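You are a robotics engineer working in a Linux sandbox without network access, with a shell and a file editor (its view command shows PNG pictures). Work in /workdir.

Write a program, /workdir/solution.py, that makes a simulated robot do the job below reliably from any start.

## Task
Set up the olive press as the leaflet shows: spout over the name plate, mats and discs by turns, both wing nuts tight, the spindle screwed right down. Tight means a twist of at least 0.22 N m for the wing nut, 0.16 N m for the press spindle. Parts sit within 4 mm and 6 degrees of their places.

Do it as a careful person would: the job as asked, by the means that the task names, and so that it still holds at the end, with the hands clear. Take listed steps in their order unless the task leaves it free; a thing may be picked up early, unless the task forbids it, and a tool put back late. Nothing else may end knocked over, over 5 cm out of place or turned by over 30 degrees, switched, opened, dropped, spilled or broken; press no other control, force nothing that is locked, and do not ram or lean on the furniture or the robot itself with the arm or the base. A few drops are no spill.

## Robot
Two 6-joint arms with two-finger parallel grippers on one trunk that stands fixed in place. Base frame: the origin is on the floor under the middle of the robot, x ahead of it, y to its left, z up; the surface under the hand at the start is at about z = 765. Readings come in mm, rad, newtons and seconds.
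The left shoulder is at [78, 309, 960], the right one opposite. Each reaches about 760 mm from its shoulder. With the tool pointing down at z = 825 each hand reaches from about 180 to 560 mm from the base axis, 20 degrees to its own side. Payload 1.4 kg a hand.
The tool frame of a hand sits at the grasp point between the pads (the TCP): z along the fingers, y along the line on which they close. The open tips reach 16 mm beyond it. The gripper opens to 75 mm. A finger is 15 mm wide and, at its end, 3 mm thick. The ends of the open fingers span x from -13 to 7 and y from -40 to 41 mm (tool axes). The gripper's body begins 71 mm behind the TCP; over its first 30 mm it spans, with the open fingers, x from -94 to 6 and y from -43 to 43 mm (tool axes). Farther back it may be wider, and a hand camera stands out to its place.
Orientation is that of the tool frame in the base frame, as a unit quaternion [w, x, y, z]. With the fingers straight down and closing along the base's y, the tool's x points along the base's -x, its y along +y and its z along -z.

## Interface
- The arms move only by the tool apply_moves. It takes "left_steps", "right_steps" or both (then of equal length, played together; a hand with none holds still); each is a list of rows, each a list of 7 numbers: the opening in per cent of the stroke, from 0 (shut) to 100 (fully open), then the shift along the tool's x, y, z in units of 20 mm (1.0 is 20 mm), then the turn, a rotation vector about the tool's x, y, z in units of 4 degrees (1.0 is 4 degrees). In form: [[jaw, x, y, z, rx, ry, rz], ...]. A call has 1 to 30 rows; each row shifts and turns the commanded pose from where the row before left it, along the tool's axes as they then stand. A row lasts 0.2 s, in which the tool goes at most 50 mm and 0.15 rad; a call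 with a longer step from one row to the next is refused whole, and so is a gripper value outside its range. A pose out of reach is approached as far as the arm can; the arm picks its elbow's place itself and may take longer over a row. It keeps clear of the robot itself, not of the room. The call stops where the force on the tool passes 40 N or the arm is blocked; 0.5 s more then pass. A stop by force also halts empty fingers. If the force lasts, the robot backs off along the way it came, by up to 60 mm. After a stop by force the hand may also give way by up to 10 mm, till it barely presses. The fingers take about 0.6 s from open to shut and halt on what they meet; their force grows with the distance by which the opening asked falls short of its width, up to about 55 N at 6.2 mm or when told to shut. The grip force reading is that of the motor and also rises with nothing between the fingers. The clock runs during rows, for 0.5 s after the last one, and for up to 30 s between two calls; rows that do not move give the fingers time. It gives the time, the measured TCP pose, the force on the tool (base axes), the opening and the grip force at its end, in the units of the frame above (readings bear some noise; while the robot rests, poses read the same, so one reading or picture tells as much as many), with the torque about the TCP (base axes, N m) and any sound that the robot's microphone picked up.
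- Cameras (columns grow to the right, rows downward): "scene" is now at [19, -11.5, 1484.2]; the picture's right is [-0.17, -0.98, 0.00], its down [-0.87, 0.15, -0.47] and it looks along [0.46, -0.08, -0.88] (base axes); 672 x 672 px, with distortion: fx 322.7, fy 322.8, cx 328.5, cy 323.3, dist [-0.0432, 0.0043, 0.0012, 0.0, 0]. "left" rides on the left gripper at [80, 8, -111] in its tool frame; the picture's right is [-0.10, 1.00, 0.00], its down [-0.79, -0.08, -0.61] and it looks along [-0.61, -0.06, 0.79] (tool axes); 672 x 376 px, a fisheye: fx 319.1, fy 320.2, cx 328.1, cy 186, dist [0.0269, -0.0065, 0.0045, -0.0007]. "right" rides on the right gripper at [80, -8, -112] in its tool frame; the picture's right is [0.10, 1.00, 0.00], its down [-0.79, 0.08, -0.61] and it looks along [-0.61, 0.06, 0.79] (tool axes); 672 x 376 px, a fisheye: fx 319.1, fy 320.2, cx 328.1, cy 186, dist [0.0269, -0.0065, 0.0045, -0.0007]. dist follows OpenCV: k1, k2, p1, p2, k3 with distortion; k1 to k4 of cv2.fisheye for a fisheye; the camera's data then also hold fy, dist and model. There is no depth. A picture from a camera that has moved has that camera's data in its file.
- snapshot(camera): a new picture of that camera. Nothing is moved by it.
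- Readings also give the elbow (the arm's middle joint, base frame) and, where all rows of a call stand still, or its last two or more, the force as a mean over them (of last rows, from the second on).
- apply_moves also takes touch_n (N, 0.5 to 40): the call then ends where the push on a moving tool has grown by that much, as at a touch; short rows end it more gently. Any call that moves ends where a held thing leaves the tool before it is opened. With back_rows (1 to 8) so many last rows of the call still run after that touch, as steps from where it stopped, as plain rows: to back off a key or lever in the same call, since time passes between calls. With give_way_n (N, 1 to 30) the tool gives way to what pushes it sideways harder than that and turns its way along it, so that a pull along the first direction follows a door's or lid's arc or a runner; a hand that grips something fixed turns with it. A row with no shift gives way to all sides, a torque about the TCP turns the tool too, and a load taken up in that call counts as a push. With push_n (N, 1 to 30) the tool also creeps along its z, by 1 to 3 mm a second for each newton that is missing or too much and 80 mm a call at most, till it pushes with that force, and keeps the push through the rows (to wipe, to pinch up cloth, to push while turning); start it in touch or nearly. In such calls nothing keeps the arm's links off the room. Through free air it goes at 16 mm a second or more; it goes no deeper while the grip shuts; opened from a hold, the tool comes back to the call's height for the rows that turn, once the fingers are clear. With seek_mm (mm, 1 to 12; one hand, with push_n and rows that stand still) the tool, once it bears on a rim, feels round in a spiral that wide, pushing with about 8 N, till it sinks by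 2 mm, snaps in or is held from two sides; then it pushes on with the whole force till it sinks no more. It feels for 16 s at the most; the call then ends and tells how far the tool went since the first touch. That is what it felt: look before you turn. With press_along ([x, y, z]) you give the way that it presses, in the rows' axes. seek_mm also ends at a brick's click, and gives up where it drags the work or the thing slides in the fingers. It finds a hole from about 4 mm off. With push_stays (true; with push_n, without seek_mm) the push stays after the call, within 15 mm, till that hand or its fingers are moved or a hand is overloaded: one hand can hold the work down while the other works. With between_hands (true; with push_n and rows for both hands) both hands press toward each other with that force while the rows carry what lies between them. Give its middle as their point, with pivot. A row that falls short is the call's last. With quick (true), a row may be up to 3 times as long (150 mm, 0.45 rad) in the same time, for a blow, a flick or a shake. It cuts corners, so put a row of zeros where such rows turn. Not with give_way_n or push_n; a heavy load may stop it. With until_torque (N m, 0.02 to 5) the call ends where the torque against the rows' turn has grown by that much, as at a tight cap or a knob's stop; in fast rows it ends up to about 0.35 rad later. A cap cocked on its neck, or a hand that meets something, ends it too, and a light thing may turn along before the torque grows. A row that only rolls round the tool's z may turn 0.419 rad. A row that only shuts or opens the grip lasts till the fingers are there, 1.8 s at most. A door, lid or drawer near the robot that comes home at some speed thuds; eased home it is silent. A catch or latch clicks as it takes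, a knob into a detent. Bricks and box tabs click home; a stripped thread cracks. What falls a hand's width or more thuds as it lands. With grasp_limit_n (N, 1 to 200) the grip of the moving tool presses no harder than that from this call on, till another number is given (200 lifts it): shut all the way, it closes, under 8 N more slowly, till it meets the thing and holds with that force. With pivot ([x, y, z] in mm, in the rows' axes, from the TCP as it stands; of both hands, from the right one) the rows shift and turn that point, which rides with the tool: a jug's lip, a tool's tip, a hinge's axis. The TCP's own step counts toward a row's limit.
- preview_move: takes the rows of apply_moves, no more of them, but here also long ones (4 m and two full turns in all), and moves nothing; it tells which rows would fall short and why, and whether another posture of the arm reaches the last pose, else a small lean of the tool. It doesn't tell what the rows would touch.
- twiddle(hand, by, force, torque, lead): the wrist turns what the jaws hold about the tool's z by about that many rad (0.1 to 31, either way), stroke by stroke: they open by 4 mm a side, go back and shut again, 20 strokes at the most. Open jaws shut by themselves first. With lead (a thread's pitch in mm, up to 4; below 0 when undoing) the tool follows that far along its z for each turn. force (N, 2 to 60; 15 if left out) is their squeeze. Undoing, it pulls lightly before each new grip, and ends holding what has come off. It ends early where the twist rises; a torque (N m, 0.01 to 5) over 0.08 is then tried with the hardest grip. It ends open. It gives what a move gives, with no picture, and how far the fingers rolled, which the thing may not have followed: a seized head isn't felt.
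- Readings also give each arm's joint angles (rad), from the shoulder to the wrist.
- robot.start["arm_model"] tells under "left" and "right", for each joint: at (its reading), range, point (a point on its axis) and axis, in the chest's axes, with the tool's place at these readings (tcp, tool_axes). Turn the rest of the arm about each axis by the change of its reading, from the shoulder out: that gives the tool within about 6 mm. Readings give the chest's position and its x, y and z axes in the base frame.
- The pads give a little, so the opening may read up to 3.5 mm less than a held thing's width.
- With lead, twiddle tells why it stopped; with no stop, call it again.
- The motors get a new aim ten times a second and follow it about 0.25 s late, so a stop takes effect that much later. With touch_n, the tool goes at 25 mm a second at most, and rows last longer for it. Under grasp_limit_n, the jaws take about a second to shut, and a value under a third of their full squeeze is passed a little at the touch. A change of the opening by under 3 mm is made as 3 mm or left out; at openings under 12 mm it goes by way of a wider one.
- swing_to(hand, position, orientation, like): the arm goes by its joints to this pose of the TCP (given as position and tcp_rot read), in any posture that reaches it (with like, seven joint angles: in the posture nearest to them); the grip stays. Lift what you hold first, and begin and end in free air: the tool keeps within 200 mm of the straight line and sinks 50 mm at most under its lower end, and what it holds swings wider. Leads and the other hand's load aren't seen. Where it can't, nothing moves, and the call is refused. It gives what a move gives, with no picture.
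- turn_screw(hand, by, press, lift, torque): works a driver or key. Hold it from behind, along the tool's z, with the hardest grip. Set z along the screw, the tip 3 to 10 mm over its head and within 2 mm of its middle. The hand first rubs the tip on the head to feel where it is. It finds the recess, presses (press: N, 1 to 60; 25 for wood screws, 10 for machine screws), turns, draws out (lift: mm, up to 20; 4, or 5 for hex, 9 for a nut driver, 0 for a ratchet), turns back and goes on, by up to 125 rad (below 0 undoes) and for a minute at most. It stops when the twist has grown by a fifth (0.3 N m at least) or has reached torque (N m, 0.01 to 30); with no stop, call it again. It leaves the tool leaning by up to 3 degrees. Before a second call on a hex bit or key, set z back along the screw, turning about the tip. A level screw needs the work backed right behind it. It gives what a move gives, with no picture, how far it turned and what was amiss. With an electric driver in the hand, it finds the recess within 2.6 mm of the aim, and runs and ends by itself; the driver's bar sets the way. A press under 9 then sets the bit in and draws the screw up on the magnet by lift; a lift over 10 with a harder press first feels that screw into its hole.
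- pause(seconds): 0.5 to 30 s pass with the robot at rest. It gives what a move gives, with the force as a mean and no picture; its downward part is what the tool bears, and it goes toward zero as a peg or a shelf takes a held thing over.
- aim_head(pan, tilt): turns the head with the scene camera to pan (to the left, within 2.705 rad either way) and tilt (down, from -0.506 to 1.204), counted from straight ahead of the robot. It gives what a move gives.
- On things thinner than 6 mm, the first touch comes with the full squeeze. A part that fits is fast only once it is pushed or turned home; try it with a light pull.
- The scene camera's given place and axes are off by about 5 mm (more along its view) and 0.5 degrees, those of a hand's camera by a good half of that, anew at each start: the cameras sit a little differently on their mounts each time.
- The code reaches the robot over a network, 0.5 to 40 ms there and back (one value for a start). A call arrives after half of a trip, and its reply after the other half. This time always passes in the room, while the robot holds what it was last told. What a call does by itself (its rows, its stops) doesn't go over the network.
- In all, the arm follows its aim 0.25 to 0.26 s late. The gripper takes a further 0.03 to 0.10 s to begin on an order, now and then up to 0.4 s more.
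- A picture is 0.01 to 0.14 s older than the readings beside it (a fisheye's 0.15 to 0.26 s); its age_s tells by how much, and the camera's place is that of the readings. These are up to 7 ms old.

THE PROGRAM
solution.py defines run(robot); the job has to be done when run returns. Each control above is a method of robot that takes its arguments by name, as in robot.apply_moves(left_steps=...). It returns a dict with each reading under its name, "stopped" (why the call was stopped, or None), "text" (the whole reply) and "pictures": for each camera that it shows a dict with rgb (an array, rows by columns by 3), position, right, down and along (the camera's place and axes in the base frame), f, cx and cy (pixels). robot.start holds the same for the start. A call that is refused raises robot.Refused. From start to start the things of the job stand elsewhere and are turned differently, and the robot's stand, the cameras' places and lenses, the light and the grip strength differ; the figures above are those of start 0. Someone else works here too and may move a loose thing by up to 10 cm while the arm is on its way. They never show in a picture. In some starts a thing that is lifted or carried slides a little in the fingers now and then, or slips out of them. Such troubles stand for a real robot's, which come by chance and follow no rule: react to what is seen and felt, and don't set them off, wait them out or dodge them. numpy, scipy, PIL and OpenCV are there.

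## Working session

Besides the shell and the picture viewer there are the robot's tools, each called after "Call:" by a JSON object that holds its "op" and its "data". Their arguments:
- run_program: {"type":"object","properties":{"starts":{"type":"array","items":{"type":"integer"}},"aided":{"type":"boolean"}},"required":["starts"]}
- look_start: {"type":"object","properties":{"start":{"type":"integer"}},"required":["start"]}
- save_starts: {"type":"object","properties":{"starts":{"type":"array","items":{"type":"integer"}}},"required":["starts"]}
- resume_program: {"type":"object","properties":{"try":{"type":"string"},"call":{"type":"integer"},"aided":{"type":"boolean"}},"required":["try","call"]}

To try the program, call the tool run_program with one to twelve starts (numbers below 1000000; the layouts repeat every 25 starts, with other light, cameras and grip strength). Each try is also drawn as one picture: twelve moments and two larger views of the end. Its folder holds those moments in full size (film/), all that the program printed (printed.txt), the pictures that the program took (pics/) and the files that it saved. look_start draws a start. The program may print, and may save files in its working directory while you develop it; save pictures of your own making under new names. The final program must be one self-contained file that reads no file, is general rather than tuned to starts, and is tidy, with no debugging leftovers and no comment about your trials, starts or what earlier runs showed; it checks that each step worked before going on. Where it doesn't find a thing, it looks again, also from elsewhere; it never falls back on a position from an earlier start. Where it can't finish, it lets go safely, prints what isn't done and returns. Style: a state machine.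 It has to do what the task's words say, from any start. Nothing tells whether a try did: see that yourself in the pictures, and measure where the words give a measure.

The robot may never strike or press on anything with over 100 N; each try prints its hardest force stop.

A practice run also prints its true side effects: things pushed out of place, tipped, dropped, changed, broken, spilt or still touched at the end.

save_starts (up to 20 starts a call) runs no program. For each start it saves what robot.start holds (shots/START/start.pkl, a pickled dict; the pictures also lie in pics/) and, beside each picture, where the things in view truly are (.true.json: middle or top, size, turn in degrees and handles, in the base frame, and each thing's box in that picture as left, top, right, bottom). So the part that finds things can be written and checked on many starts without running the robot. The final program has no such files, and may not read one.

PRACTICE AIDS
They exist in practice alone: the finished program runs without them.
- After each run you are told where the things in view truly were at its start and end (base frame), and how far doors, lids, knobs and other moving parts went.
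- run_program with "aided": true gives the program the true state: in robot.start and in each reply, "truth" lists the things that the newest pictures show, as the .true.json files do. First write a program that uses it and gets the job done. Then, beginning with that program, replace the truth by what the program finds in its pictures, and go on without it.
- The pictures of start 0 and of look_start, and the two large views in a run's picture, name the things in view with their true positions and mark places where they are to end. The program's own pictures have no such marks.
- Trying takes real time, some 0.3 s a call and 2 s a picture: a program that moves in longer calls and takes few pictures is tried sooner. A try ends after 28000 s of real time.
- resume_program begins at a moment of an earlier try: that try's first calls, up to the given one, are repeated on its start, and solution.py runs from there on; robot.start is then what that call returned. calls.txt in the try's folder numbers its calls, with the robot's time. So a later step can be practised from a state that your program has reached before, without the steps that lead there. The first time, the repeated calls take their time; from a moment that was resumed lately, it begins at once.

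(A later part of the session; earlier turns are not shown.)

```bash
cd /workdir && ls -la . src tools tmp runs && cat src/10_geom.py
```

```text
.:
total 48
drwxr-xr-x  9 agent agent 4096 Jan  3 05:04 .
drwxr-xr-x 22 root  root  4096 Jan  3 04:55 ..
drwxr-xr-x  2 agent agent 4096 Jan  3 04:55 pics
drwxr-xr-x 13 agent agent 4096 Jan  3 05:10 runs
drwxr-xr-x 27 agent agent 4096 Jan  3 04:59 shots
-rw-r--r--  1 agent agent 7696 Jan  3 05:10 solution.py
drwxr-xr-x  2 agent agent 4096 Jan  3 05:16 src
drwxr-xr-x  3 agent agent 4096 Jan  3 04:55 start0
drwxr-xr-x  2 agent agent 4096 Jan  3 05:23 tmp
drwxr-xr-x  2 agent agent 4096 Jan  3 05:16 tools

runs:
total 52
drwxr-xr-x 13 agent agent 4096 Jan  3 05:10 .
drwxr-xr-x  9 agent agent 4096 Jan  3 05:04 ..
drwxr-xr-x  3 agent agent 4096 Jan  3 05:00 003_start16
drwxr-xr-x  4 agent agent 4096 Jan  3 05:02 004_start0
drwxr-xr-x  4 agent agent 4096 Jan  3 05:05 005_start0
drwxr-xr-x  4 agent agent 4096 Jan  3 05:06 006_start0
drwxr-xr-x  4 agent agent 4096 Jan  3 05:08 007_start0
drwxr-xr-x  4 agent agent 4096 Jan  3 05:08 007_start1
drwxr-xr-x  4 agent agent 4096 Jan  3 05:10 008_start0
drwxr-xr-x  4 agent agent 4096 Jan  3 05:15 009_start0
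drwxr-xr-x  4 agent agent 4096 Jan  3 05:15 009_start1
drwxr-xr-x  4 agent agent 4096 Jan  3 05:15 009_start16
drwxr-xr-x  4 agent agent 4096 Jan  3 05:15 009_start3

src:
total 32
drwxr-xr-x 2 agent agent 4096 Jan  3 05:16 .
drwxr-xr-x 9 agent agent 4096 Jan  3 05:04 ..
-rw-r--r-- 1 agent agent 3115 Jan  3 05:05 10_geom.py
-rw-r--r-- 1 agent agent 6092 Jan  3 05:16 20_shape.py
-rw-r--r-- 1 agent agent 8405 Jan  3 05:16 30_view.py

tmp:
total 138580
drwxr-xr-x 2 agent agent      4096 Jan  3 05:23 .
drwxr-xr-x 9 agent agent      4096 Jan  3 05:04 ..
-rw-r--r-- 1 agent agent   2707386 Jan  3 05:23 ba.pkl
-rw-r--r-- 1 agent agent      5217 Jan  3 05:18 ba.py
-rw-r--r-- 1 agent agent      2271 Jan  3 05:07 ex_common.py
-rw-r--r-- 1 agent agent      1089 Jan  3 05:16 fing.py
-rw-r--r-- 1 agent agent 121285818 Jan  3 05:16 fingmean.pkl
-rw-r--r-- 1 agent agent      3032 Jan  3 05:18 hand_fit.py
-rw-r--r-- 1 agent agent   2682690 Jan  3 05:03 m1.png
-rw-r--r-- 1 agent agent   3779712 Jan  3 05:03 m2.png
-rw-r--r-- 1 agent agent      8444 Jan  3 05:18 mounts.pkl
-rw-r--r-- 1 agent agent      2228 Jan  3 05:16 p4.pkl
-rw-r--r-- 1 agent agent      6481 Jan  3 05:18 pm.py
-rw-r--r-- 1 agent agent       861 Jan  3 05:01 reach.py
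-rw-r--r-- 1 agent agent   4044145 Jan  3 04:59 sc0.png
-rw-r--r-- 1 agent agent   4193679 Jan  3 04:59 sc1.png
-rw-r--r-- 1 agent agent   3140547 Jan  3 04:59 sc2.png
-rw-r--r-- 1 agent agent      1730 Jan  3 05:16 t1.py
-rw-r--r-- 1 agent agent      2571 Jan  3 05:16 t2.py

tools:
total 24
drwxr-xr-x 2 agent agent 4096 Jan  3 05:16 .
drwxr-xr-x 9 agent agent 4096 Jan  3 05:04 ..
-rw-r--r-- 1 agent agent 1319 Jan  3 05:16 dev.py
-rw-r--r-- 1 agent agent  852 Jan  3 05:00 kin0.py
-rw-r--r-- 1 agent agent 1169 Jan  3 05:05 mont.py
-rw-r--r-- 1 agent agent  794 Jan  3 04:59 truths.py
import numpy as np
import cv2
from scipy.spatial.transform import Rotation

UP = np.array([0.0, 0.0, 1.0])
DOWN_POSE = np.diag([-1.0, 1.0, -1.0])


def unit(v):
    v = np.asarray(v, float)
    return v / (np.linalg.norm(v, axis=-1, keepdims=True) + 1e-12)


def rot(vec):
    return Rotation.from_rotvec(np.asarray(vec, float)).as_matrix()


def rotvec(R):
    return Rotation.from_matrix(R).as_rotvec()


def rot_z(a):
    return rot([0.0, 0.0, a])


def pose(R=None, p=(0.0, 0.0, 0.0)):
    T = np.eye(4)
    if R is not None:
        T[:3, :3] = R
    T[:3, 3] = p
    return T


def inv(T):
    return pose(T[:3, :3].T, -T[:3, :3].T @ T[:3, 3])


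def apply(T, pts):
    return np.asarray(pts, float) @ T[:3, :3].T + T[:3, 3]


def wrap(a, period=2 * np.pi):
    return (a + period / 2) % period - period / 2


UPPER, FORE, FORE_RISE, WRIST_LINK = 264.0, 252.24, np.arctan2(60.0, 245.0), 74.0
WRIST_IN_TOOL = np.array([-44.0, 0.0, -166.3])
LIMITS = np.array([[-2.58, 2.58], [-1.535, 2.059], [0.035, 3.054], [-1.535, 1.535], [-1.535, 1.535], [-2.059, 2.059]])


def shoulder(hand):
    return np.array([60.0, 300.0 if hand == "left" else -300.0, 960.0])


def joints_for(hand, T):
    """Joint angles (yaw, shoulder, elbow, pitch, sway, roll) and the spare reach in mm."""
    R = T[:3, :3]
    w = apply(T, WRIST_IN_TOOL) - shoulder(hand)
    yaw = np.arctan2(w[1], w[0])
    L = rot_z(-yaw) @ R
    z = L[:, 2]
    lean = np.arctan2(z[0], -z[2])
    sway = np.arcsin(np.clip(z[1], -1, 1))
    M = (rot([0, -lean, 0]) @ rot([sway, 0, 0])).T @ L @ DOWN_POSE
    roll = np.arctan2(M[1, 0], M[0, 0])
    r = np.hypot(w[0], w[1]) - 20.0 - WRIST_LINK * np.sin(lean)
    h = w[2] + WRIST_LINK * np.cos(lean)
    d = np.hypot(r, h)
    spare = UPPER + FORE - d
    d = min(d, UPPER + FORE - 1e-6)
    rise = np.arctan2(h, r)
    a = np.arccos(np.clip((UPPER ** 2 + d * d - FORE ** 2) / (2 * UPPER * d), -1, 1))
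    b = np.arccos(np.clip((FORE ** 2 + d * d - UPPER ** 2) / (2 * FORE * d), -1, 1))
    q2 = np.pi / 2 - rise - a
    q3 = FORE_RISE - (rise - b) - q2 + np.pi / 2
    q4 = np.pi - lean - q2 - q3
    return np.array([yaw, q2, q3, q4, sway, roll]), spare


def arm_frames(hand, q):
    """The tool's pose for these joint angles, and each joint's point and axis."""
    R = rot_z(q[0])
    side = R[:, 1]
    p0 = shoulder(hand)
    p1 = p0 + 20.0 * R[:, 0]
    p2 = p1 + R @ [UPPER * np.sin(q[1]), 0.0, UPPER * np.cos(q[1])]
    rise = FORE_RISE - q[1] - q[2] + np.pi / 2
    p3 = p2 + R @ [FORE * np.cos(rise), 0.0, FORE * np.sin(rise)]
    R = R @ rot([0.0, q[1] + q[2] + q[3] - np.pi, 0.0])
    wrist = p3 - WRIST_LINK * R[:, 2]
    sway_axis = R[:, 0]
    R = R @ rot([q[4], 0.0, 0.0])
    roll_axis = R[:, 2]
    R = R @ rot_z(q[5]) @ DOWN_POSE
    points = np.array([p0, p1, p2, p3, wrist, wrist])
    axes = np.array([UP, side, side, side, sway_axis, roll_axis])
    return pose(R, wrist - R @ WRIST_IN_TOOL), points, axes


def jacobian(hand, q, at=None):
    T, points, axes = arm_frames(hand, q)
    at = T[:3, 3] if at is None else at
    return np.vstack([np.cross(axes, at - points).T, axes.T])
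```

```bash
cd /workdir && cat src/20_shape.py src/30_view.py
```

```text
# ------------------------------------------------------------------ shapes

# Colour steps from a part's own side of an edge outward, in (light, red-green, yellow-blue).
ANY, GREEN, RED, YELLOW, LIGHT, DARK = (0, 0, 0), (0, 1, 0), (0, -1, 0), (0, 0, -1), (-1, 0, 0), (1, 0, 0)


class Shape:
    """A rigid thing: the edges that show in a picture and the solids that fill space."""

    def __init__(self, spacing=3.0):
        self.spacing = spacing
        self.edges = np.zeros((0, 17))
        self.balls = []
        self.solids = []

    def _add(self, pts, tangent, out, hint=ANY, fillet=0.0, span=45.0, rim=1.0, crease=1.0):
        rows = np.zeros((len(pts), 17))
        rows[:, 0:3], rows[:, 3:6], rows[:, 6:9], rows[:, 9:12] = pts, tangent, unit(out), hint
        rows[:, 12], rows[:, 13], rows[:, 14], rows[:, 15] = fillet, np.radians(span), rim, crease
        rows[:, 16] = self.edges[-1, 16] + 1 if len(self.edges) else 0
        self.edges = np.vstack([self.edges, rows])

    def _along(self, a, b):
        a, b = np.asarray(a, float), np.asarray(b, float)
        n = max(2, round(np.linalg.norm(b - a) / self.spacing))
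        s = (np.arange(n) + 0.5) / n
        return s, a + s[:, None] * (b - a), (b - a) / n

    def line(self, a, b, out, **kind):
        _, pts, tangent = self._along(a, b)
        self._add(pts, tangent, out, **kind)

    def rod(self, a, b, ra, rb=None, **kind):
        s, pts, tangent = self._along(a, b)
        radius = ra + s * ((ra if rb is None else rb) - ra)
        self._add(pts, tangent, tangent, fillet=radius, span=180.0, crease=0.0, **kind)

    def circle(self, r, z, out, at=(0.0, 0.0), **kind):
        n = max(20, round(2 * np.pi * r / self.spacing))
        a = 2 * np.pi * np.arange(n) / n
        radial = np.c_[np.cos(a), np.sin(a), 0 * a]
        self._add([*at, z] + r * radial, np.cross(UP, radial) * 2 * np.pi * r / n, out[0] * radial + out[1] * UP, **kind)

    def box_edges(self, lo, hi, fillet=0.0, **kind):
        middle, half = np.add(lo, hi) / 2, np.subtract(hi, lo) / 2 - fillet
        for axis in range(3):
            for signs in ((1, 1), (1, -1), (-1, 1), (-1, -1)):
                out, run = np.insert(np.array(signs, float), axis, 0.0), np.eye(3)[axis]
                self.line(middle + (out - run) * half, middle + (out + run) * half, out, fillet=fillet, **kind)

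    def ball(self, centre, r, hint=ANY):
        self.balls.append((np.asarray(centre, float), r, hint))

    def box(self, lo, hi):
        self.solids.append((pose(p=np.add(lo, hi) / 2), np.subtract(hi, lo) / 2, None))

    def tube(self, r, z0, z1, at=(0.0, 0.0), bore=0.0):
        self.solids.append((pose(p=(*at, (z0 + z1) / 2)), np.array([r, r, (z1 - z0) / 2]), bore))

    def distance(self, pts):
        """How far points lie outside the solids; below zero inside."""
        best = np.full(pts.shape[:-1], np.inf)
        for T, half, bore in self.solids:
            p = (pts - T[:3, 3]) @ T[:3, :3]
            if bore is None:
                d = np.abs(p) - half
            else:
                r = np.hypot(p[..., 0], p[..., 1])
                d = np.stack([np.maximum(r - half[0], bore - r if bore else -np.inf), np.abs(p[..., 2]) - half[2]], -1)
            best = np.minimum(best, np.linalg.norm(np.maximum(d, 0), axis=-1) + np.minimum(d.max(-1), 0))
        return best

    def hides(self, eye, pts, grow):
        """Which points the solids, grown by that much, hide from the eye."""
        hidden = np.zeros(len(pts), bool)
        for T, half, bore in self.solids:
            o, d = (eye - T[:3, 3]) @ T[:3, :3], (pts - eye) @ T[:3, :3] + 1e-9
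            a, b = (-half - grow - o) / d, (half + grow - o) / d
            near, far = np.minimum(a, b).max(1).clip(0), np.maximum(a, b).min(1).clip(None, 1)
            if bore is not None:
                speed = d[:, 0] ** 2 + d[:, 1] ** 2
                closest = -(d[:, :2] @ o[:2]) / speed
                miss = o[:2] @ o[:2] - closest ** 2 * speed
                chord = np.sqrt(np.maximum((half[0] + grow) ** 2 - miss, 0) / speed)
                near, far = np.maximum(near, closest - chord), np.minimum(far, closest + chord)
                if bore:
                    chord = np.sqrt(np.maximum((bore - grow) ** 2 - miss, 0) / speed)
                    far = np.where((near > closest - chord) & (far < closest + chord), near, far)
            hidden |= near < far
        return hidden

    def seen_from(self, eye):
        """Rows of point, tangent, outward direction, colour hint, weight and curve number."""
        e = self.edges
        t = unit(e[:, 3:6])
        to_eye = eye - e[:, :3]
        to_eye -= np.sum(to_eye * t, 1)[:, None] * t
        lift = np.clip(e[:, 12] / (np.linalg.norm(to_eye, axis=1) + 1e-9), 0, 1)[:, None]
        to_eye = unit(to_eye)
        found = []

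        def keep(chosen, normal, weight):
            rows = np.c_[e[:, :3] + e[:, 12:13] * normal, e[:, 3:6], normal, e[:, 9:12], weight, e[:, 16]]
            found.append(rows[chosen & (weight > 0)])

        for sign in (1, -1):
            normal = sign * np.cross(t, to_eye) * np.sqrt(1 - lift ** 2) + to_eye * lift
            keep((np.sum(normal * e[:, 6:9], 1) > np.cos(e[:, 13])) & (lift[:, 0] < 0.9), normal, e[:, 14])
        keep((np.sum(to_eye * e[:, 6:9], 1) > np.sin(e[:, 13])) | (e[:, 13] == 0), e[:, 6:9], e[:, 15])
        for k, (centre, r, hint) in enumerate(self.balls):
            sight = unit(eye - centre)
            u = unit(np.cross(sight, [0.3, 0.5, 0.8]))
            a = np.linspace(0, 2 * np.pi, 20, endpoint=False)[:, None]
            normal = np.cos(a) * u + np.sin(a) * np.cross(sight, u)
            found.append(np.c_[centre + r * normal, np.cross(sight, normal) * r * 0.31, normal,
                               np.tile([*hint, 1.5, e[-1, 16] + 1 + k], (20, 1))])
        return np.vstack(found)


class Body:
    """A shape at a pose."""

    def __init__(self, name, shape, T):
        self.name, self.shape, self.T = name, shape, np.array(T, float)

    @property
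    def p(self):
        return self.T[:3, 3]


# ------------------------------------------------------------------ pictures

OPPONENT = np.array([[0.35, 0.45, 0.2], [1.1, -1.1, 0.0], [0.45, 0.45, -0.9]], np.float32)


class View:
    """One picture with its lens and the camera's pose."""

    def __init__(self, picture):
        self.rgb = np.asarray(picture["rgb"], np.float32)
        self.colour = cv2.GaussianBlur(self.rgb, (0, 0), 0.6) @ OPPONENT.T
        self.focal = np.array([picture["f"], picture.get("fy", picture["f"])], float)
        self.centre = np.array([picture["cx"], picture["cy"]], float)
        self.dist = np.r_[picture.get("dist", []), np.zeros(5)]
        self.fisheye = picture.get("model") == "fisheye"
        axes = np.column_stack([picture["right"], picture["down"], picture["along"]])
        self.T = pose(rot(rotvec(axes)), picture["position"])
        self.free = cv2.erode((self.rgb.max(2) > 2).astype(np.uint8) | 0, np.ones((1, 1), np.uint8))

    def pixels(self, c):
        """Pixels of points given in the camera's frame."""
        k = self.dist
        if self.fisheye:
            r = np.hypot(c[..., 0], c[..., 1]) + 1e-9
            a = np.minimum(np.arctan2(r, c[..., 2]), 1.6)
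            s = a * a
            xy = c[..., :2] * (a * (1 + s * (k[0] + s * (k[1] + s * (k[2] + s * k[3])))) / r)[..., None]
        else:
            xy = np.clip(c[..., :2] / np.maximum(c[..., 2:], 1e-3), -3, 3)
            x, y, s = xy[..., 0], xy[..., 1], np.sum(xy * xy, -1)
            skew = np.stack([2 * k[2] * x * y + k[3] * (s + 2 * x * x), k[2] * (s + 2 * y * y) + 2 * k[3] * x * y], -1)
            xy = xy * (1 + s * (k[0] + s * (k[1] + s * k[4])))[..., None] + skew
        return xy * self.focal + self.centre

    def project(self, pts):
        return self.pixels((pts - self.T[:3, 3]) @ self.T[:3, :3])

    def rays(self, uv):
        """Directions in the room of these pixels."""
        want = (np.asarray(uv, float) - self.centre) / self.focal
        xy = want.copy()
        for _ in range(12):
            a = np.linalg.norm(xy, axis=-1, keepdims=True) + 1e-9
            c = np.concatenate([xy * np.sin(a) / a, np.cos(a)] if self.fisheye else [xy, np.ones_like(a)], -1)
            xy += want - (self.pixels(c) - self.centre) / self.focal
        return unit(c) @ self.T[:3, :3].T

    def at_height(self, uv, z):
        d = self.rays(uv)
        return self.T[:3, 3] + d * ((z - self.T[2, 3]) / np.minimum(d[..., 2], -1e-3))[..., None]

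    def shows(self, uv):
        return sample(self.free, uv, cv2.INTER_NEAREST) > 0


def sample(image, uv, how=cv2.INTER_LINEAR):
    flat = np.asarray(uv, np.float32).reshape(-1, 2)
    padded = np.zeros((len(flat) // 1024 + 1, 1024, 2), np.float32)
    padded.reshape(-1, 2)[:len(flat)] = flat
    values = cv2.remap(image, padded, None, how, borderMode=cv2.BORDER_CONSTANT)
    return values.reshape(-1, *image.shape[2:])[:len(flat)].reshape(*np.shape(uv)[:-1], *image.shape[2:])


class Outline:
    """The edge points of some bodies that a view should show."""

    def __init__(self, view, bodies, others=()):
        eye = view.T[:3, 3]
        rows = []
        for i, body in enumerate(bodies):
            r = body.shape.seen_from(apply(inv(body.T), eye))
            R = body.T[:3, :3].T
            rows.append(np.c_[r[:, :3] @ R + body.p, r[:, 3:6] @ R, r[:, 6:9] @ R, r[:, 9:], np.full(len(r), i)])
        rows = np.vstack(rows)
        rows = rows[view.shows(view.project(rows[:, :3]))]
        for i, body in enumerate([*bodies, *others]):
            back = inv(body.T)
            rows = rows[~body.shape.hides(apply(back, eye), apply(back, rows[:, :3]), -0.35)]
        self.points, self.hint = rows[:, :3], rows[:, 9:12]
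        self.curve, self.owner = rows[:, 13].astype(int), rows[:, 14].astype(int)
        self.uv = view.project(self.points)
        run = (view.project(self.points + 0.1 * rows[:, 3:6]) - self.uv) * 10
        self.run = unit(run)
        self.normal = self.run[:, ::-1] * [1, -1]
        outward = np.sum((view.project(self.points + 0.3 * rows[:, 6:9]) - self.uv) * self.normal, 1)
        self.normal[outward < 0] *= -1
        self.weight = rows[:, 12] * np.minimum(np.linalg.norm(run, axis=1) / 5.0, 1.0)
        self.slope = np.stack([np.sum((view.project(self.points + 0.05 * e) - self.uv) * self.normal, 1) * 20
                               for e in np.eye(3)], 1)

    def motion(self, centre):
        """How each point moves across its edge, in pixels, for a shift and a turn about the centre."""
        return np.c_[self.slope, np.cross(self.points - centre, self.slope)]

    def steps(self, view, reach):
        """The strength of the colour step across each edge point, at each pixel out to reach."""
        across = np.arange(-reach - 1, reach + 2)[None, :, None, None] * self.normal[:, None, None]
        uv = self.uv[:, None, None] + across + np.array([-2.0, -0.7, 0.7, 2.0])[:, None] * self.run[:, None, None]
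        colour = sample(view.colour, uv).mean(2)
        step = (colour[:, 2:] - colour[:, :-2]) * (170.0 / (colour[:, 1:-1, :1] + 50.0))
        hinted = np.sum(step * self.hint[:, None], 2)
        strength = np.where(self.hint.any(1)[:, None], np.maximum(hinted, 0) * 1.3, np.linalg.norm(step, axis=2))
        free = view.shows(uv[:, :, 1])
        return strength, free[:, 2:] & free[:, :-2]

    def search(self, view, reach, keep=4):
        """Offsets and credibility of the best few picture edges near each point."""
        s, free = self.steps(view, reach + 1)
        mid, before, after = s[:, 1:-1], s[:, :-2], s[:, 2:]
        peak = np.where((mid > before) & (mid >= after) & free[:, :-2] & free[:, 2:], mid, 0.0)
        offset = np.arange(-reach, reach + 1) + np.clip(0.5 * (after - before) / (2 * mid - before - after + 1e-6), -1, 1)
        best = np.argsort(-peak, 1)[:, :keep]
        peak = np.take_along_axis(peak, best, 1)
        credit = peak ** 2 / (peak ** 2 + 14.0 ** 2) * np.sqrt(peak / (peak[:, :1] + 1e-6))
        return np.take_along_axis(offset, best, 1), credit


def nudged(T, x):
    """The pose shifted by x[:3] and turned about its own origin by x[3:], in the room's axes."""
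    return pose(rot(x[3:]) @ T[:3, :3], T[:3, 3] + x[:3])


def difference(A, B):
    """The x for which nudged(B, x) is A."""
    return np.r_[A[:3, 3] - B[:3, 3], rotvec(A[:3, :3] @ B[:3, :3].T)]


def spread(shift, rise, tilt, turn):
    """The covariance of a pose, from mm sideways and upward and degrees of tilt and turn."""
    return np.diag(np.r_[shift, shift, rise, np.radians([tilt, tilt, turn])] ** 2)


def fit(view, bodies, covs, camera_cov=None, others=(), reaches=(10, 4, 2)):
    """Moves the camera and the bodies, within their covariances, onto the picture's edges.

    A covariance of None holds a pose fixed. Gives each body's share of edge found, the
    weight of its edge in view, and the covariance of all poses, the camera's first.
    """
    movers = [view, *bodies]
    starts = [m.T.copy() for m in movers]
    n = 6 * len(movers)
    prior = np.zeros((n, n))
    for i, cov in enumerate([camera_cov, *covs]):
        prior[6 * i:6 * i + 6, 6 * i:6 * i + 6] = np.linalg.inv(spread(1e-3, 1e-3, 1e-4, 1e-4) if cov is None else cov)
    for reach in reaches:
        o = Outline(view, bodies, others)
        offsets, credit = o.search(view, reach)
        J = np.zeros((len(o.uv), n))
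        J[:, :6] = -o.motion(view.T[:3, 3])
        for i, body in enumerate(bodies):
            J[o.owner == i, 6 * i + 6:6 * i + 12] = o.motion(body.p)[o.owner == i]
        gone = np.concatenate([difference(m.T, T) for m, T in zip(movers, starts)])
        x = np.zeros(n)
        for width in np.geomspace(max(reach / 2.0, 0.9), max(reach / 6.0, 0.7), 8):
            miss = offsets - (J @ x)[:, None]
            match = credit * np.exp(-0.5 * (miss / width) ** 2)
            match *= (o.weight / (match.sum(1) + 0.25) / (1.5 * width) ** 2)[:, None]
            H = (J.T * match.sum(1)) @ J + prior
            x = np.linalg.solve(H, J.T @ np.sum(match * offsets, 1) - prior @ gone)
        for i, m in enumerate(movers):
            m.T = nudged(m.T, x[6 * i:6 * i + 6])
    found = np.max(credit * np.exp(-0.5 * ((offsets - (J @ x)[:, None]) / 1.0) ** 2), 1, initial=0.0)
    amount = np.bincount(o.owner, o.weight, len(bodies))
    return np.bincount(o.owner, o.weight * found, len(bodies)) / (amount + 1.0), amount, np.linalg.inv(H)
```

```bash
cd /workdir && cat tmp/pm.py tmp/ex_common.py tools/dev.py tools/mont.py tools/truths.py
```

```text
MOUNT={'left':[79.2349,8.7899,-111.3214,-0.4964,-0.5472,1.6007],'right':[81.1863,-7.6262,-112.1232,-0.5334,-0.4835,1.4146]}
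DIM=dict(
tray=dict(ox=120.,oy=150.,w=4.,top=13.,f=1.2,lo=0.3,hx=0.,hy=0.),
base=dict(hx=60.,hy=105.,lo=5.,top=36.,f=3.,py=76.,pr=7.,sh=132.,tr=4.8,ri=40.5,ro=44.5,rt=39.,cr=13.,ct=46.,cr2=8.,topr=4.2,lw=35.,l0=10.,l1=29.),
pan=dict(ro=47.,ri=43.,top=20.5,pr=29.,pz=15.,hr=7.2,fz=6.,br=47.,bz=4.,sz=8.,sr=3.5,sz2=8.),
pin=dict(r=6.,tr=4.2,top=72.),
disc=dict(r=30.,h=5.,hr=6.7,f=.8),
mat=dict(r=30.,h=13.,f=2.,r0=21.5,r1=24.,hr=6.7,rz=13.,lo=0.),
block=dict(r=28.,sh=23.,tr=25.,h=26.,br=14.,lo=0.),
beam=dict(hx=16.,hy=97.,h=20.,f=.5,py=76.,hr=5.6,cr=8.5,br=13.,lo=0.),
nut=dict(r0=10.5,r1=9.2,h=13.,hr=5.,wx=15.,wz=16.5,wr=5.5,t=2.6,wz0=3.),
spindle=dict(bx=38.,bz=50.,br=7.5,r=6.,hr=12.,h0=40.,h1=61.,sr=7.6,f=1.5,tipr=5.),
holder=dict(r=17.,h=22.,hr=8.7),
cup=dict(r=15.,h=18.,hr=7.))
def m_tray(d):
    s=Shape(6); f=d['f']
    for sx in(1,-1):
        for (a,b,ex) in ((np.array([1,0,0.]),np.array([0,1,0.]),(d['ox'],150)),(np.array([0,1,0.]),np.array([1,0,0.]),(d['oy'],120))):
            a=a*sx
            for r,z,out,ff in((ex[0]-f,d['top']-f,a+UP,f),(ex[0]-d['w']+f,d['top']-f,UP-a,f),(ex[0]-f,d['lo']+f,a-UP,f),(ex[0]-d['w'],8,-a-UP,0)):
                s.line(a*r+b*(ex[1]-6)+UP*z,a*r-b*(ex[1]-6)+UP*z,out,hint=GREEN,crease=0,fillet=ff,rim=1 if out[2]>0 else .4)
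    s.box((-119,-149,0),(119,149,8)); return s
def m_base(d):
    s=Shape(4); s.box_edges((-d['hx'],-d['hy'],d['lo']),(d['hx'],d['hy'],d['top']),fillet=d['f'],hint=GREEN,crease=0); s.box((-59,-104,6),(59,104,35))
    s.circle(d['ri'],d['rt'],(-1,1)); s.circle(d['ro'],d['rt'],(1,1))
    c=[(-60.2,-d['lw'],d['l0']),(-60.2,d['lw'],d['l0']),(-60.2,d['lw'],d['l1']),(-60.2,-d['lw'],d['l1'])]
    for i,o in enumerate(((0,0,-1),(0,1,0),(0,0,1),(0,-1,0))): s.line(c[i],c[(i+1)%4],o,hint=LIGHT,span=0,rim=0)
    s.box((-60.4,-50,8),(0,50,33))
    for y in(-d['py'],d['py']):
        s.rod((0,y,50),(0,y,130),d['pr']); s.rod((0,y,134),(0,y,160),d['tr'],rim=.5); s.tube(7,35,132,(0,y)); s.tube(4.5,132,162,(0,y)); s.tube(10,35,41,(0,y))
        s.circle(d['pr'],d['sh'],(1,1),(0,y)); s.circle(d['topr'],162,(1,1),(0,y)); s.circle(d['cr'],d['top'],(1,-1),(0,y),crease=0)
    return s
def m_pan(d):
    s=Shape(3); s.circle(d['ro'],d['top'],(1,1)); s.circle(d['ri'],d['top'],(-1,1)); s.circle(d['pr'],d['pz'],(1,1)); s.circle(d['hr'],d['pz'],(-1,1))
    s.circle(d['pr'],d['fz'],(1,-1),rim=.5); s.circle(d['br'],d['bz'],(1,-1)); s.rod((0,0,6),(0,0,20),d['ro']); s.rod((-49,0,d['sz']),(-70,0,d['sz2']),d['sr'])
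    s.tube(47,5,20,bore=43.3); s.tube(28.5,0,14); s.tube(40,0,5); return s
def m_pin(d):
    s=Shape(2); s.rod((0,0,4),(0,0,68),d['r']); s.circle(d['tr'],d['top'],(1,1)); s.tube(6,4,68); s.tube(4,0,72); return s
def m_disc(d):
    s=Shape(3); f=d['f']; s.circle(d['r']-f,d['h']-f,(1,1),fillet=f,crease=.5); s.circle(d['r']-f,f,(1,-1),fillet=f); s.circle(d['hr'],d['h'],(-1,1)); s.tube(29.5,0,5,bore=7); return s
def m_mat(d):
    s=Shape(3); f=d['f']; s.circle(d['r']-f,d['h']-f,(1,1),fillet=f,crease=0); s.circle(d['r']-f,d['lo']+f,(1,-1),fillet=f,crease=0); s.circle(d['hr'],d['h'],(-1,1),hint=LIGHT)
    s.circle(d['r0'],d['rz'],(-1,0),hint=RED,span=0,rim=0); s.circle(d['r1'],d['rz'],(1,0),hint=RED,span=0,rim=0); s.tube(28.5,0.5,12,bore=7.3); return s
def m_block(d):
    s=Shape(3); s.circle(d['r'],d['lo'],(1,-1)); s.circle(d['r'],d['sh'],(.92,.38),span=22.5); s.circle(d['tr'],d['h'],(.38,.92),span=22.5,crease=.3); s.rod((0,0,1),(0,0,22),d['r'])
    s.circle(d['br'],d['h']+.3,(1,0),hint=YELLOW,span=0,rim=0); s.tube(27.6,0.5,22.5); s.tube(24,22,25.5); return s
def m_beam(d):
    s=Shape(4); s.box_edges((-d['hx'],-d['hy'],d['lo']),(d['hx'],d['hy'],d['h']),fillet=d['f']); s.box((-15.5,-96.5,.5),(15.5,96.5,19.6))
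    for y in(-d['py'],d['py']): s.circle(d['hr'],d['h'],(-1,1),(0,y),hint=LIGHT)
    s.circle(d['cr'],d['h'],(-1,1),hint=LIGHT); s.circle(d['br'],d['h'],(1,0),hint=YELLOW,span=0,rim=0); return s
def m_nut(d):
    s=Shape(2); s.circle(d['r0'],0,(1,-1),hint=YELLOW); s.circle(d['r1'],d['h'],(1,1)); s.circle(d['hr'],d['h'],(-1,1),hint=LIGHT); s.rod((0,0,0),(0,0,d['h']),d['r0'],d['r1'],hint=YELLOW)
    s.tube(9,0,12.5,bore=5.3); s.tube(10,0,4,bore=5.3)
    for k in(1,-1):
        a=np.radians(np.linspace(-40,140,7)); P=[(9.5,d['wz0'])]+[(d['wx']+(d['wr']-1)*np.cos(x),d['wz']+(d['wr']-1)*np.sin(x)) for x in a]+[(8,13.5)]
        for (x0,z0),(x1,z1) in zip(P,P[1:]):
            n=unit([k*(z1-z0),0,x0-x1])
            for y in(1,-1): s.line((k*x0,y*(d['t']-1),z0),(k*x1,y*(d['t']-1),z1),n+[0,y,0],fillet=1,crease=0,hint=YELLOW)
        s.box((min(k*9,k*16),-2,10),(max(k*9,k*16),2,17))
    return s
def m_spindle(d):
    s=Shape(2); f=d['f']
    for k in(1,-1): s.rod((k*13,0,d['bz']),(k*32,0,d['bz']),d['r']); s.ball((k*d['bx'],0,d['bz']),d['br'],RED)
    s.rod((0,0,42),(0,0,58),d['hr']); s.circle(d['hr']-f,d['h1']-f,(1,1),fillet=f); s.circle(d['hr'],d['h0'],(1,-1)); s.rod((0,0,5),(0,0,38),d['sr'],rim=.5); s.circle(d['tipr'],0,(1,-1))
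    s.tube(11.4,41,60); s.tube(7,4,40); s.solids.append((pose(rot([0,np.pi/2,0]),(0,0,50)),np.array([5.6,5.6,42]),0.)); return s
def m_holder(d):
    s=Shape(3); s.circle(d['r'],d['h'],(1,1)); s.circle(d['r'],0,(1,-1),hint=YELLOW); s.circle(d['hr'],d['h'],(-1,1),hint=LIGHT); s.rod((0,0,1),(0,0,17),d['r']); s.tube(d['r']-.2,0,d['h']-.2,bore=d['hr']); return s
m_cup=m_holder
def mask_hand(view,h,mount,op):
    g=op/2; side=1 if h=='right' else -1; m=np.zeros(view.rgb.shape[:2],np.uint8); hulls=[]
    for k in(1,-1):
        secs=[[(x,k*(g+y),z) for x in xs for y in ys] for xs,ys,z in(((7,-5),(0,3),14),((7,-34),(0,8.5),-16),((7.5,-65),(2,23.5),-54),((7,-70),(3,24),-72))]
        hulls+=[a+b for a,b in zip(secs,secs[1:])]
    hulls.append([(x,side*y,z) for x in(6,-20) for y in(-g-20,36-g) for z in(-64,-80)])
    hulls.append([(x,y,z) for x in(5,-90) for y in(-40,0,40) for z in(-73,-120)])
    for H in hulls: cv2.fillConvexPoly(m,cv2.convexHull(view.pixels(apply(inv(mount),H)).round().astype(np.int32)),1)
    y,x=np.indices(m.shape); m|=np.hypot(x-view.centre[0],y-view.centre[1])>352
    m[:1]=m[-1:]=1;m[:,:1]=m[:,-1:]=1
    view.free=1-cv2.dilate(m,np.ones((7,7),np.uint8))
NAMES={'press part tray':'tray','olive press base':'base','oil pan':'pan','centre pin':'pin','steel disc':'disc','filled olive mat':'mat','pressing block':'block','cross beam':'beam','wing nut':'nut','press spindle':'spindle'}
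import pickle, os, time
np.set_printoptions(precision=2,suppress=True,linewidth=170)
def read_pose(r,h):
    w,x,y,z=r[h+'_tcp_rot']
    return pose(Rotation.from_quat([x,y,z,w]).as_matrix(),r[h+'_position'])
class X:
    def __init__(s,robot):
        s.r=robot; s.last=robot.start; s.cmd={h:read_pose(robot.start,h) for h in('left','right')}; s.jaw={'left':100,'right':100}; s.log=[]
    def rows(s,h,A,B,step=40,turn=0.13):
        D=inv(A)@B; rv=rotvec(D[:3,:3])
        n=int(max(1,np.ceil(np.linalg.norm(D[:3,3])/step),np.ceil(np.linalg.norm(rv)/turn)))
        rows=[];P=np.eye(4)
        for i in range(1,n+1):
            Q=pose(rot(rv*i/n),D[:3,3]*i/n); d=inv(P)@Q; P=Q
            rows.append([s.jaw[h]]+list(d[:3,3]/20)+list(np.degrees(rotvec(d[:3,:3]))/4))
        return [[float(v) for v in r] for r in rows]
    def go(s,h,T,frm='cmd',step=40,**kw):
        A=s.cmd[h] if frm=='cmd' else read_pose(s.last,h)
        t=time.time()
        r=s.r.apply_moves(**{h+'_steps':s.rows(h,A,T,step)},**kw)
        s.last=r; s.cmd[h]=T; M=read_pose(r,h)
        print(h,'to',T[:3,3],'err',M[:3,3]-T[:3,3],np.degrees(rotvec(M[:3,:3]@T[:3,:3].T)),'F',r[h+'_wrist_force'],r['stopped'],'clk',r['clock'],list(r['pictures']),'%.1fs'%(time.time()-t))
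        return r
    def snap(s,c,tag):
        t=time.time()
        r=s.r.snapshot(camera=c)
        d={k:v for k,v in r.items() if k!='pictures'}; d['pic']=dict(r['pictures'][c]); d['tag']=tag; d['cam']=c; d['last']={k:v for k,v in s.last.items() if k!='pictures'}
        s.log.append(d); print('snap',len(s.log)-1,tag,'%.1fs'%(time.time()-t))
        return r
    def save(s): pickle.dump(s.log,open('log.pkl','wb'))
def tool(p,tilt=0,az=0,roll=0):
    return pose(rot_z(np.radians(az))@rot([0,-np.radians(tilt),0])@rot_z(np.radians(roll))@DOWN_POSE,p)
K=np.array([80,80,80,10,10,10.])*1000
def qread(r,h):
    a=np.array(r[h+'_joint angles']); s=1 if h=='right' else -1
    q=np.array([s*a[0],a[1],a[3],a[4],-s*(a[5]-np.pi/2),-s*a[6]])
    T,P,A=arm_frames(h,q); J=jacobian(h,q)[:3]; Je=np.cross(A,P[2]-P).T; Je[:,2:]=0
    M=np.vstack([J/0.1,Je/0.1,np.eye(6)/0.0004]); b=np.r_[(np.array(r[h+'_position'])-T[:3,3])/0.1,(np.array(r[h+'_elbow'])-P[2])/0.1,np.zeros(6)]
    return q+np.linalg.lstsq(M,b,rcond=None)[0],q
import glob,pickle,sys,os,time
from PIL import Image
for f in sorted(glob.glob('/workdir/src/*.py')): exec(compile(open(f).read(),f,'exec'))
np.set_printoptions(precision=2,suppress=True,linewidth=170)
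def draw(view,bodies,others=(),scale=2,crop=None,label='',col=(0,255,255)):
    im=cv2.resize(view.rgb.astype(np.uint8),None,fx=scale,fy=scale,interpolation=cv2.INTER_CUBIC)
    if bodies:
        o=Outline(view,bodies,others)
        for uv in o.uv:
            p=np.round((uv+.5)*scale-.5).astype(int); cv2.circle(im,tuple(map(int,p)),1 if scale>=3 else 0,col,-1)
            if scale<3: cv2.circle(im,(int(p[0])+1,int(p[1])),0,col,-1)
    if crop is not None:
        c,r=crop; c=(np.array(c)*scale).astype(int); r=int(r*scale)
        im=cv2.getRectSubPix(im,(2*r,2*r),(float(c[0]),float(c[1])))
    if view.fisheye: im=im[::-1,::-1].copy()
    cv2.putText(im,label,(3,14),0,.5,(255,255,0),1)
    return im
def sheet(ims,cols=2,out='/workdir/tmp/m.png'):
    h=max(i.shape[0] for i in ims);w=max(i.shape[1] for i in ims)
    W=np.zeros((h*((len(ims)+cols-1)//cols),w*min(cols,len(ims)),3),np.uint8)
    for i,im in enumerate(ims): W[(i//cols)*h:(i//cols)*h+im.shape[0],(i%cols)*w:(i%cols)*w+im.shape[1]]=im
    Image.fromarray(W).save(out)
if os.path.exists('/workdir/tmp/m.png'): os.remove('/workdir/tmp/m.png')
import sys,glob
from PIL import Image, ImageDraw
def mont(files,out,cols=2,scale=1.0,crop=None,rot=True):
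    ims=[]
    for f in files:
        im=Image.open(f).convert('RGB') if isinstance(f,str) else Image.fromarray(f)
        if crop: im=im.crop(crop)
        if rot and not (isinstance(f,str) and 'scene' in f): im=im.rotate(180)
        im=im.resize((int(im.width*scale),int(im.height*scale)),Image.LANCZOS)
        if isinstance(f,str): ImageDraw.Draw(im).text((3,3),f.split('/')[-1][:-4],fill=(255,255,0))
        ims.append(im)
    w=max(i.width for i in ims);h=max(i.height for i in ims)
    W=Image.new('RGB',(w*min(cols,len(ims)),h*((len(ims)+cols-1)//cols)))
    for i,im in enumerate(ims): W.paste(im,((i%cols)*w,(i//cols)*h))
    W.save(out)
if __name__=='__main__':
    import os
    if os.path.exists('/workdir/tmp/m.png'): os.remove('/workdir/tmp/m.png')
    run=glob.glob(f'/workdir/runs/{int(sys.argv[1]):03d}_*')[0]
    files=[glob.glob(f'{run}/pics/{int(n):03d}_*.png')[0] for n in sys.argv[2].split(',')]
    mont(files,'/workdir/tmp/m.png',int(sys.argv[3]),float(sys.argv[4]),tuple(map(int,sys.argv[5].split(','))) if len(sys.argv)>5 else None)
import json,pickle,sys
def things(s):
    out={}
    for c in ('scene','left','right'):
        d=json.load(open(f'/workdir/shots/{s}/pics/000_{c}.true.json'))
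        for t in d['things']:
            out[(t['name'],tuple(t['centre']))]=t
    return sorted(out.values(),key=lambda t:t['name'])
if __name__=='__main__':
    for s in map(int,sys.argv[1:]):
        st=pickle.load(open(f'/workdir/shots/{s}/start.pkl','rb'))
        print('---',s,st['left_position'],st['right_position'],st['head pan, tilt'],st['chest position'],st['chest axes'][0])
        for t in things(s): print('  ',t['name'],[int(x) for x in t['centre']],[int(x) for x in t['size']],t['yaw'],t['tilt'],t['foot_top_z'], {k:v for k,v in t.items() if k not in('name','centre','size','yaw','tilt','foot_top_z','box')} or '')
```

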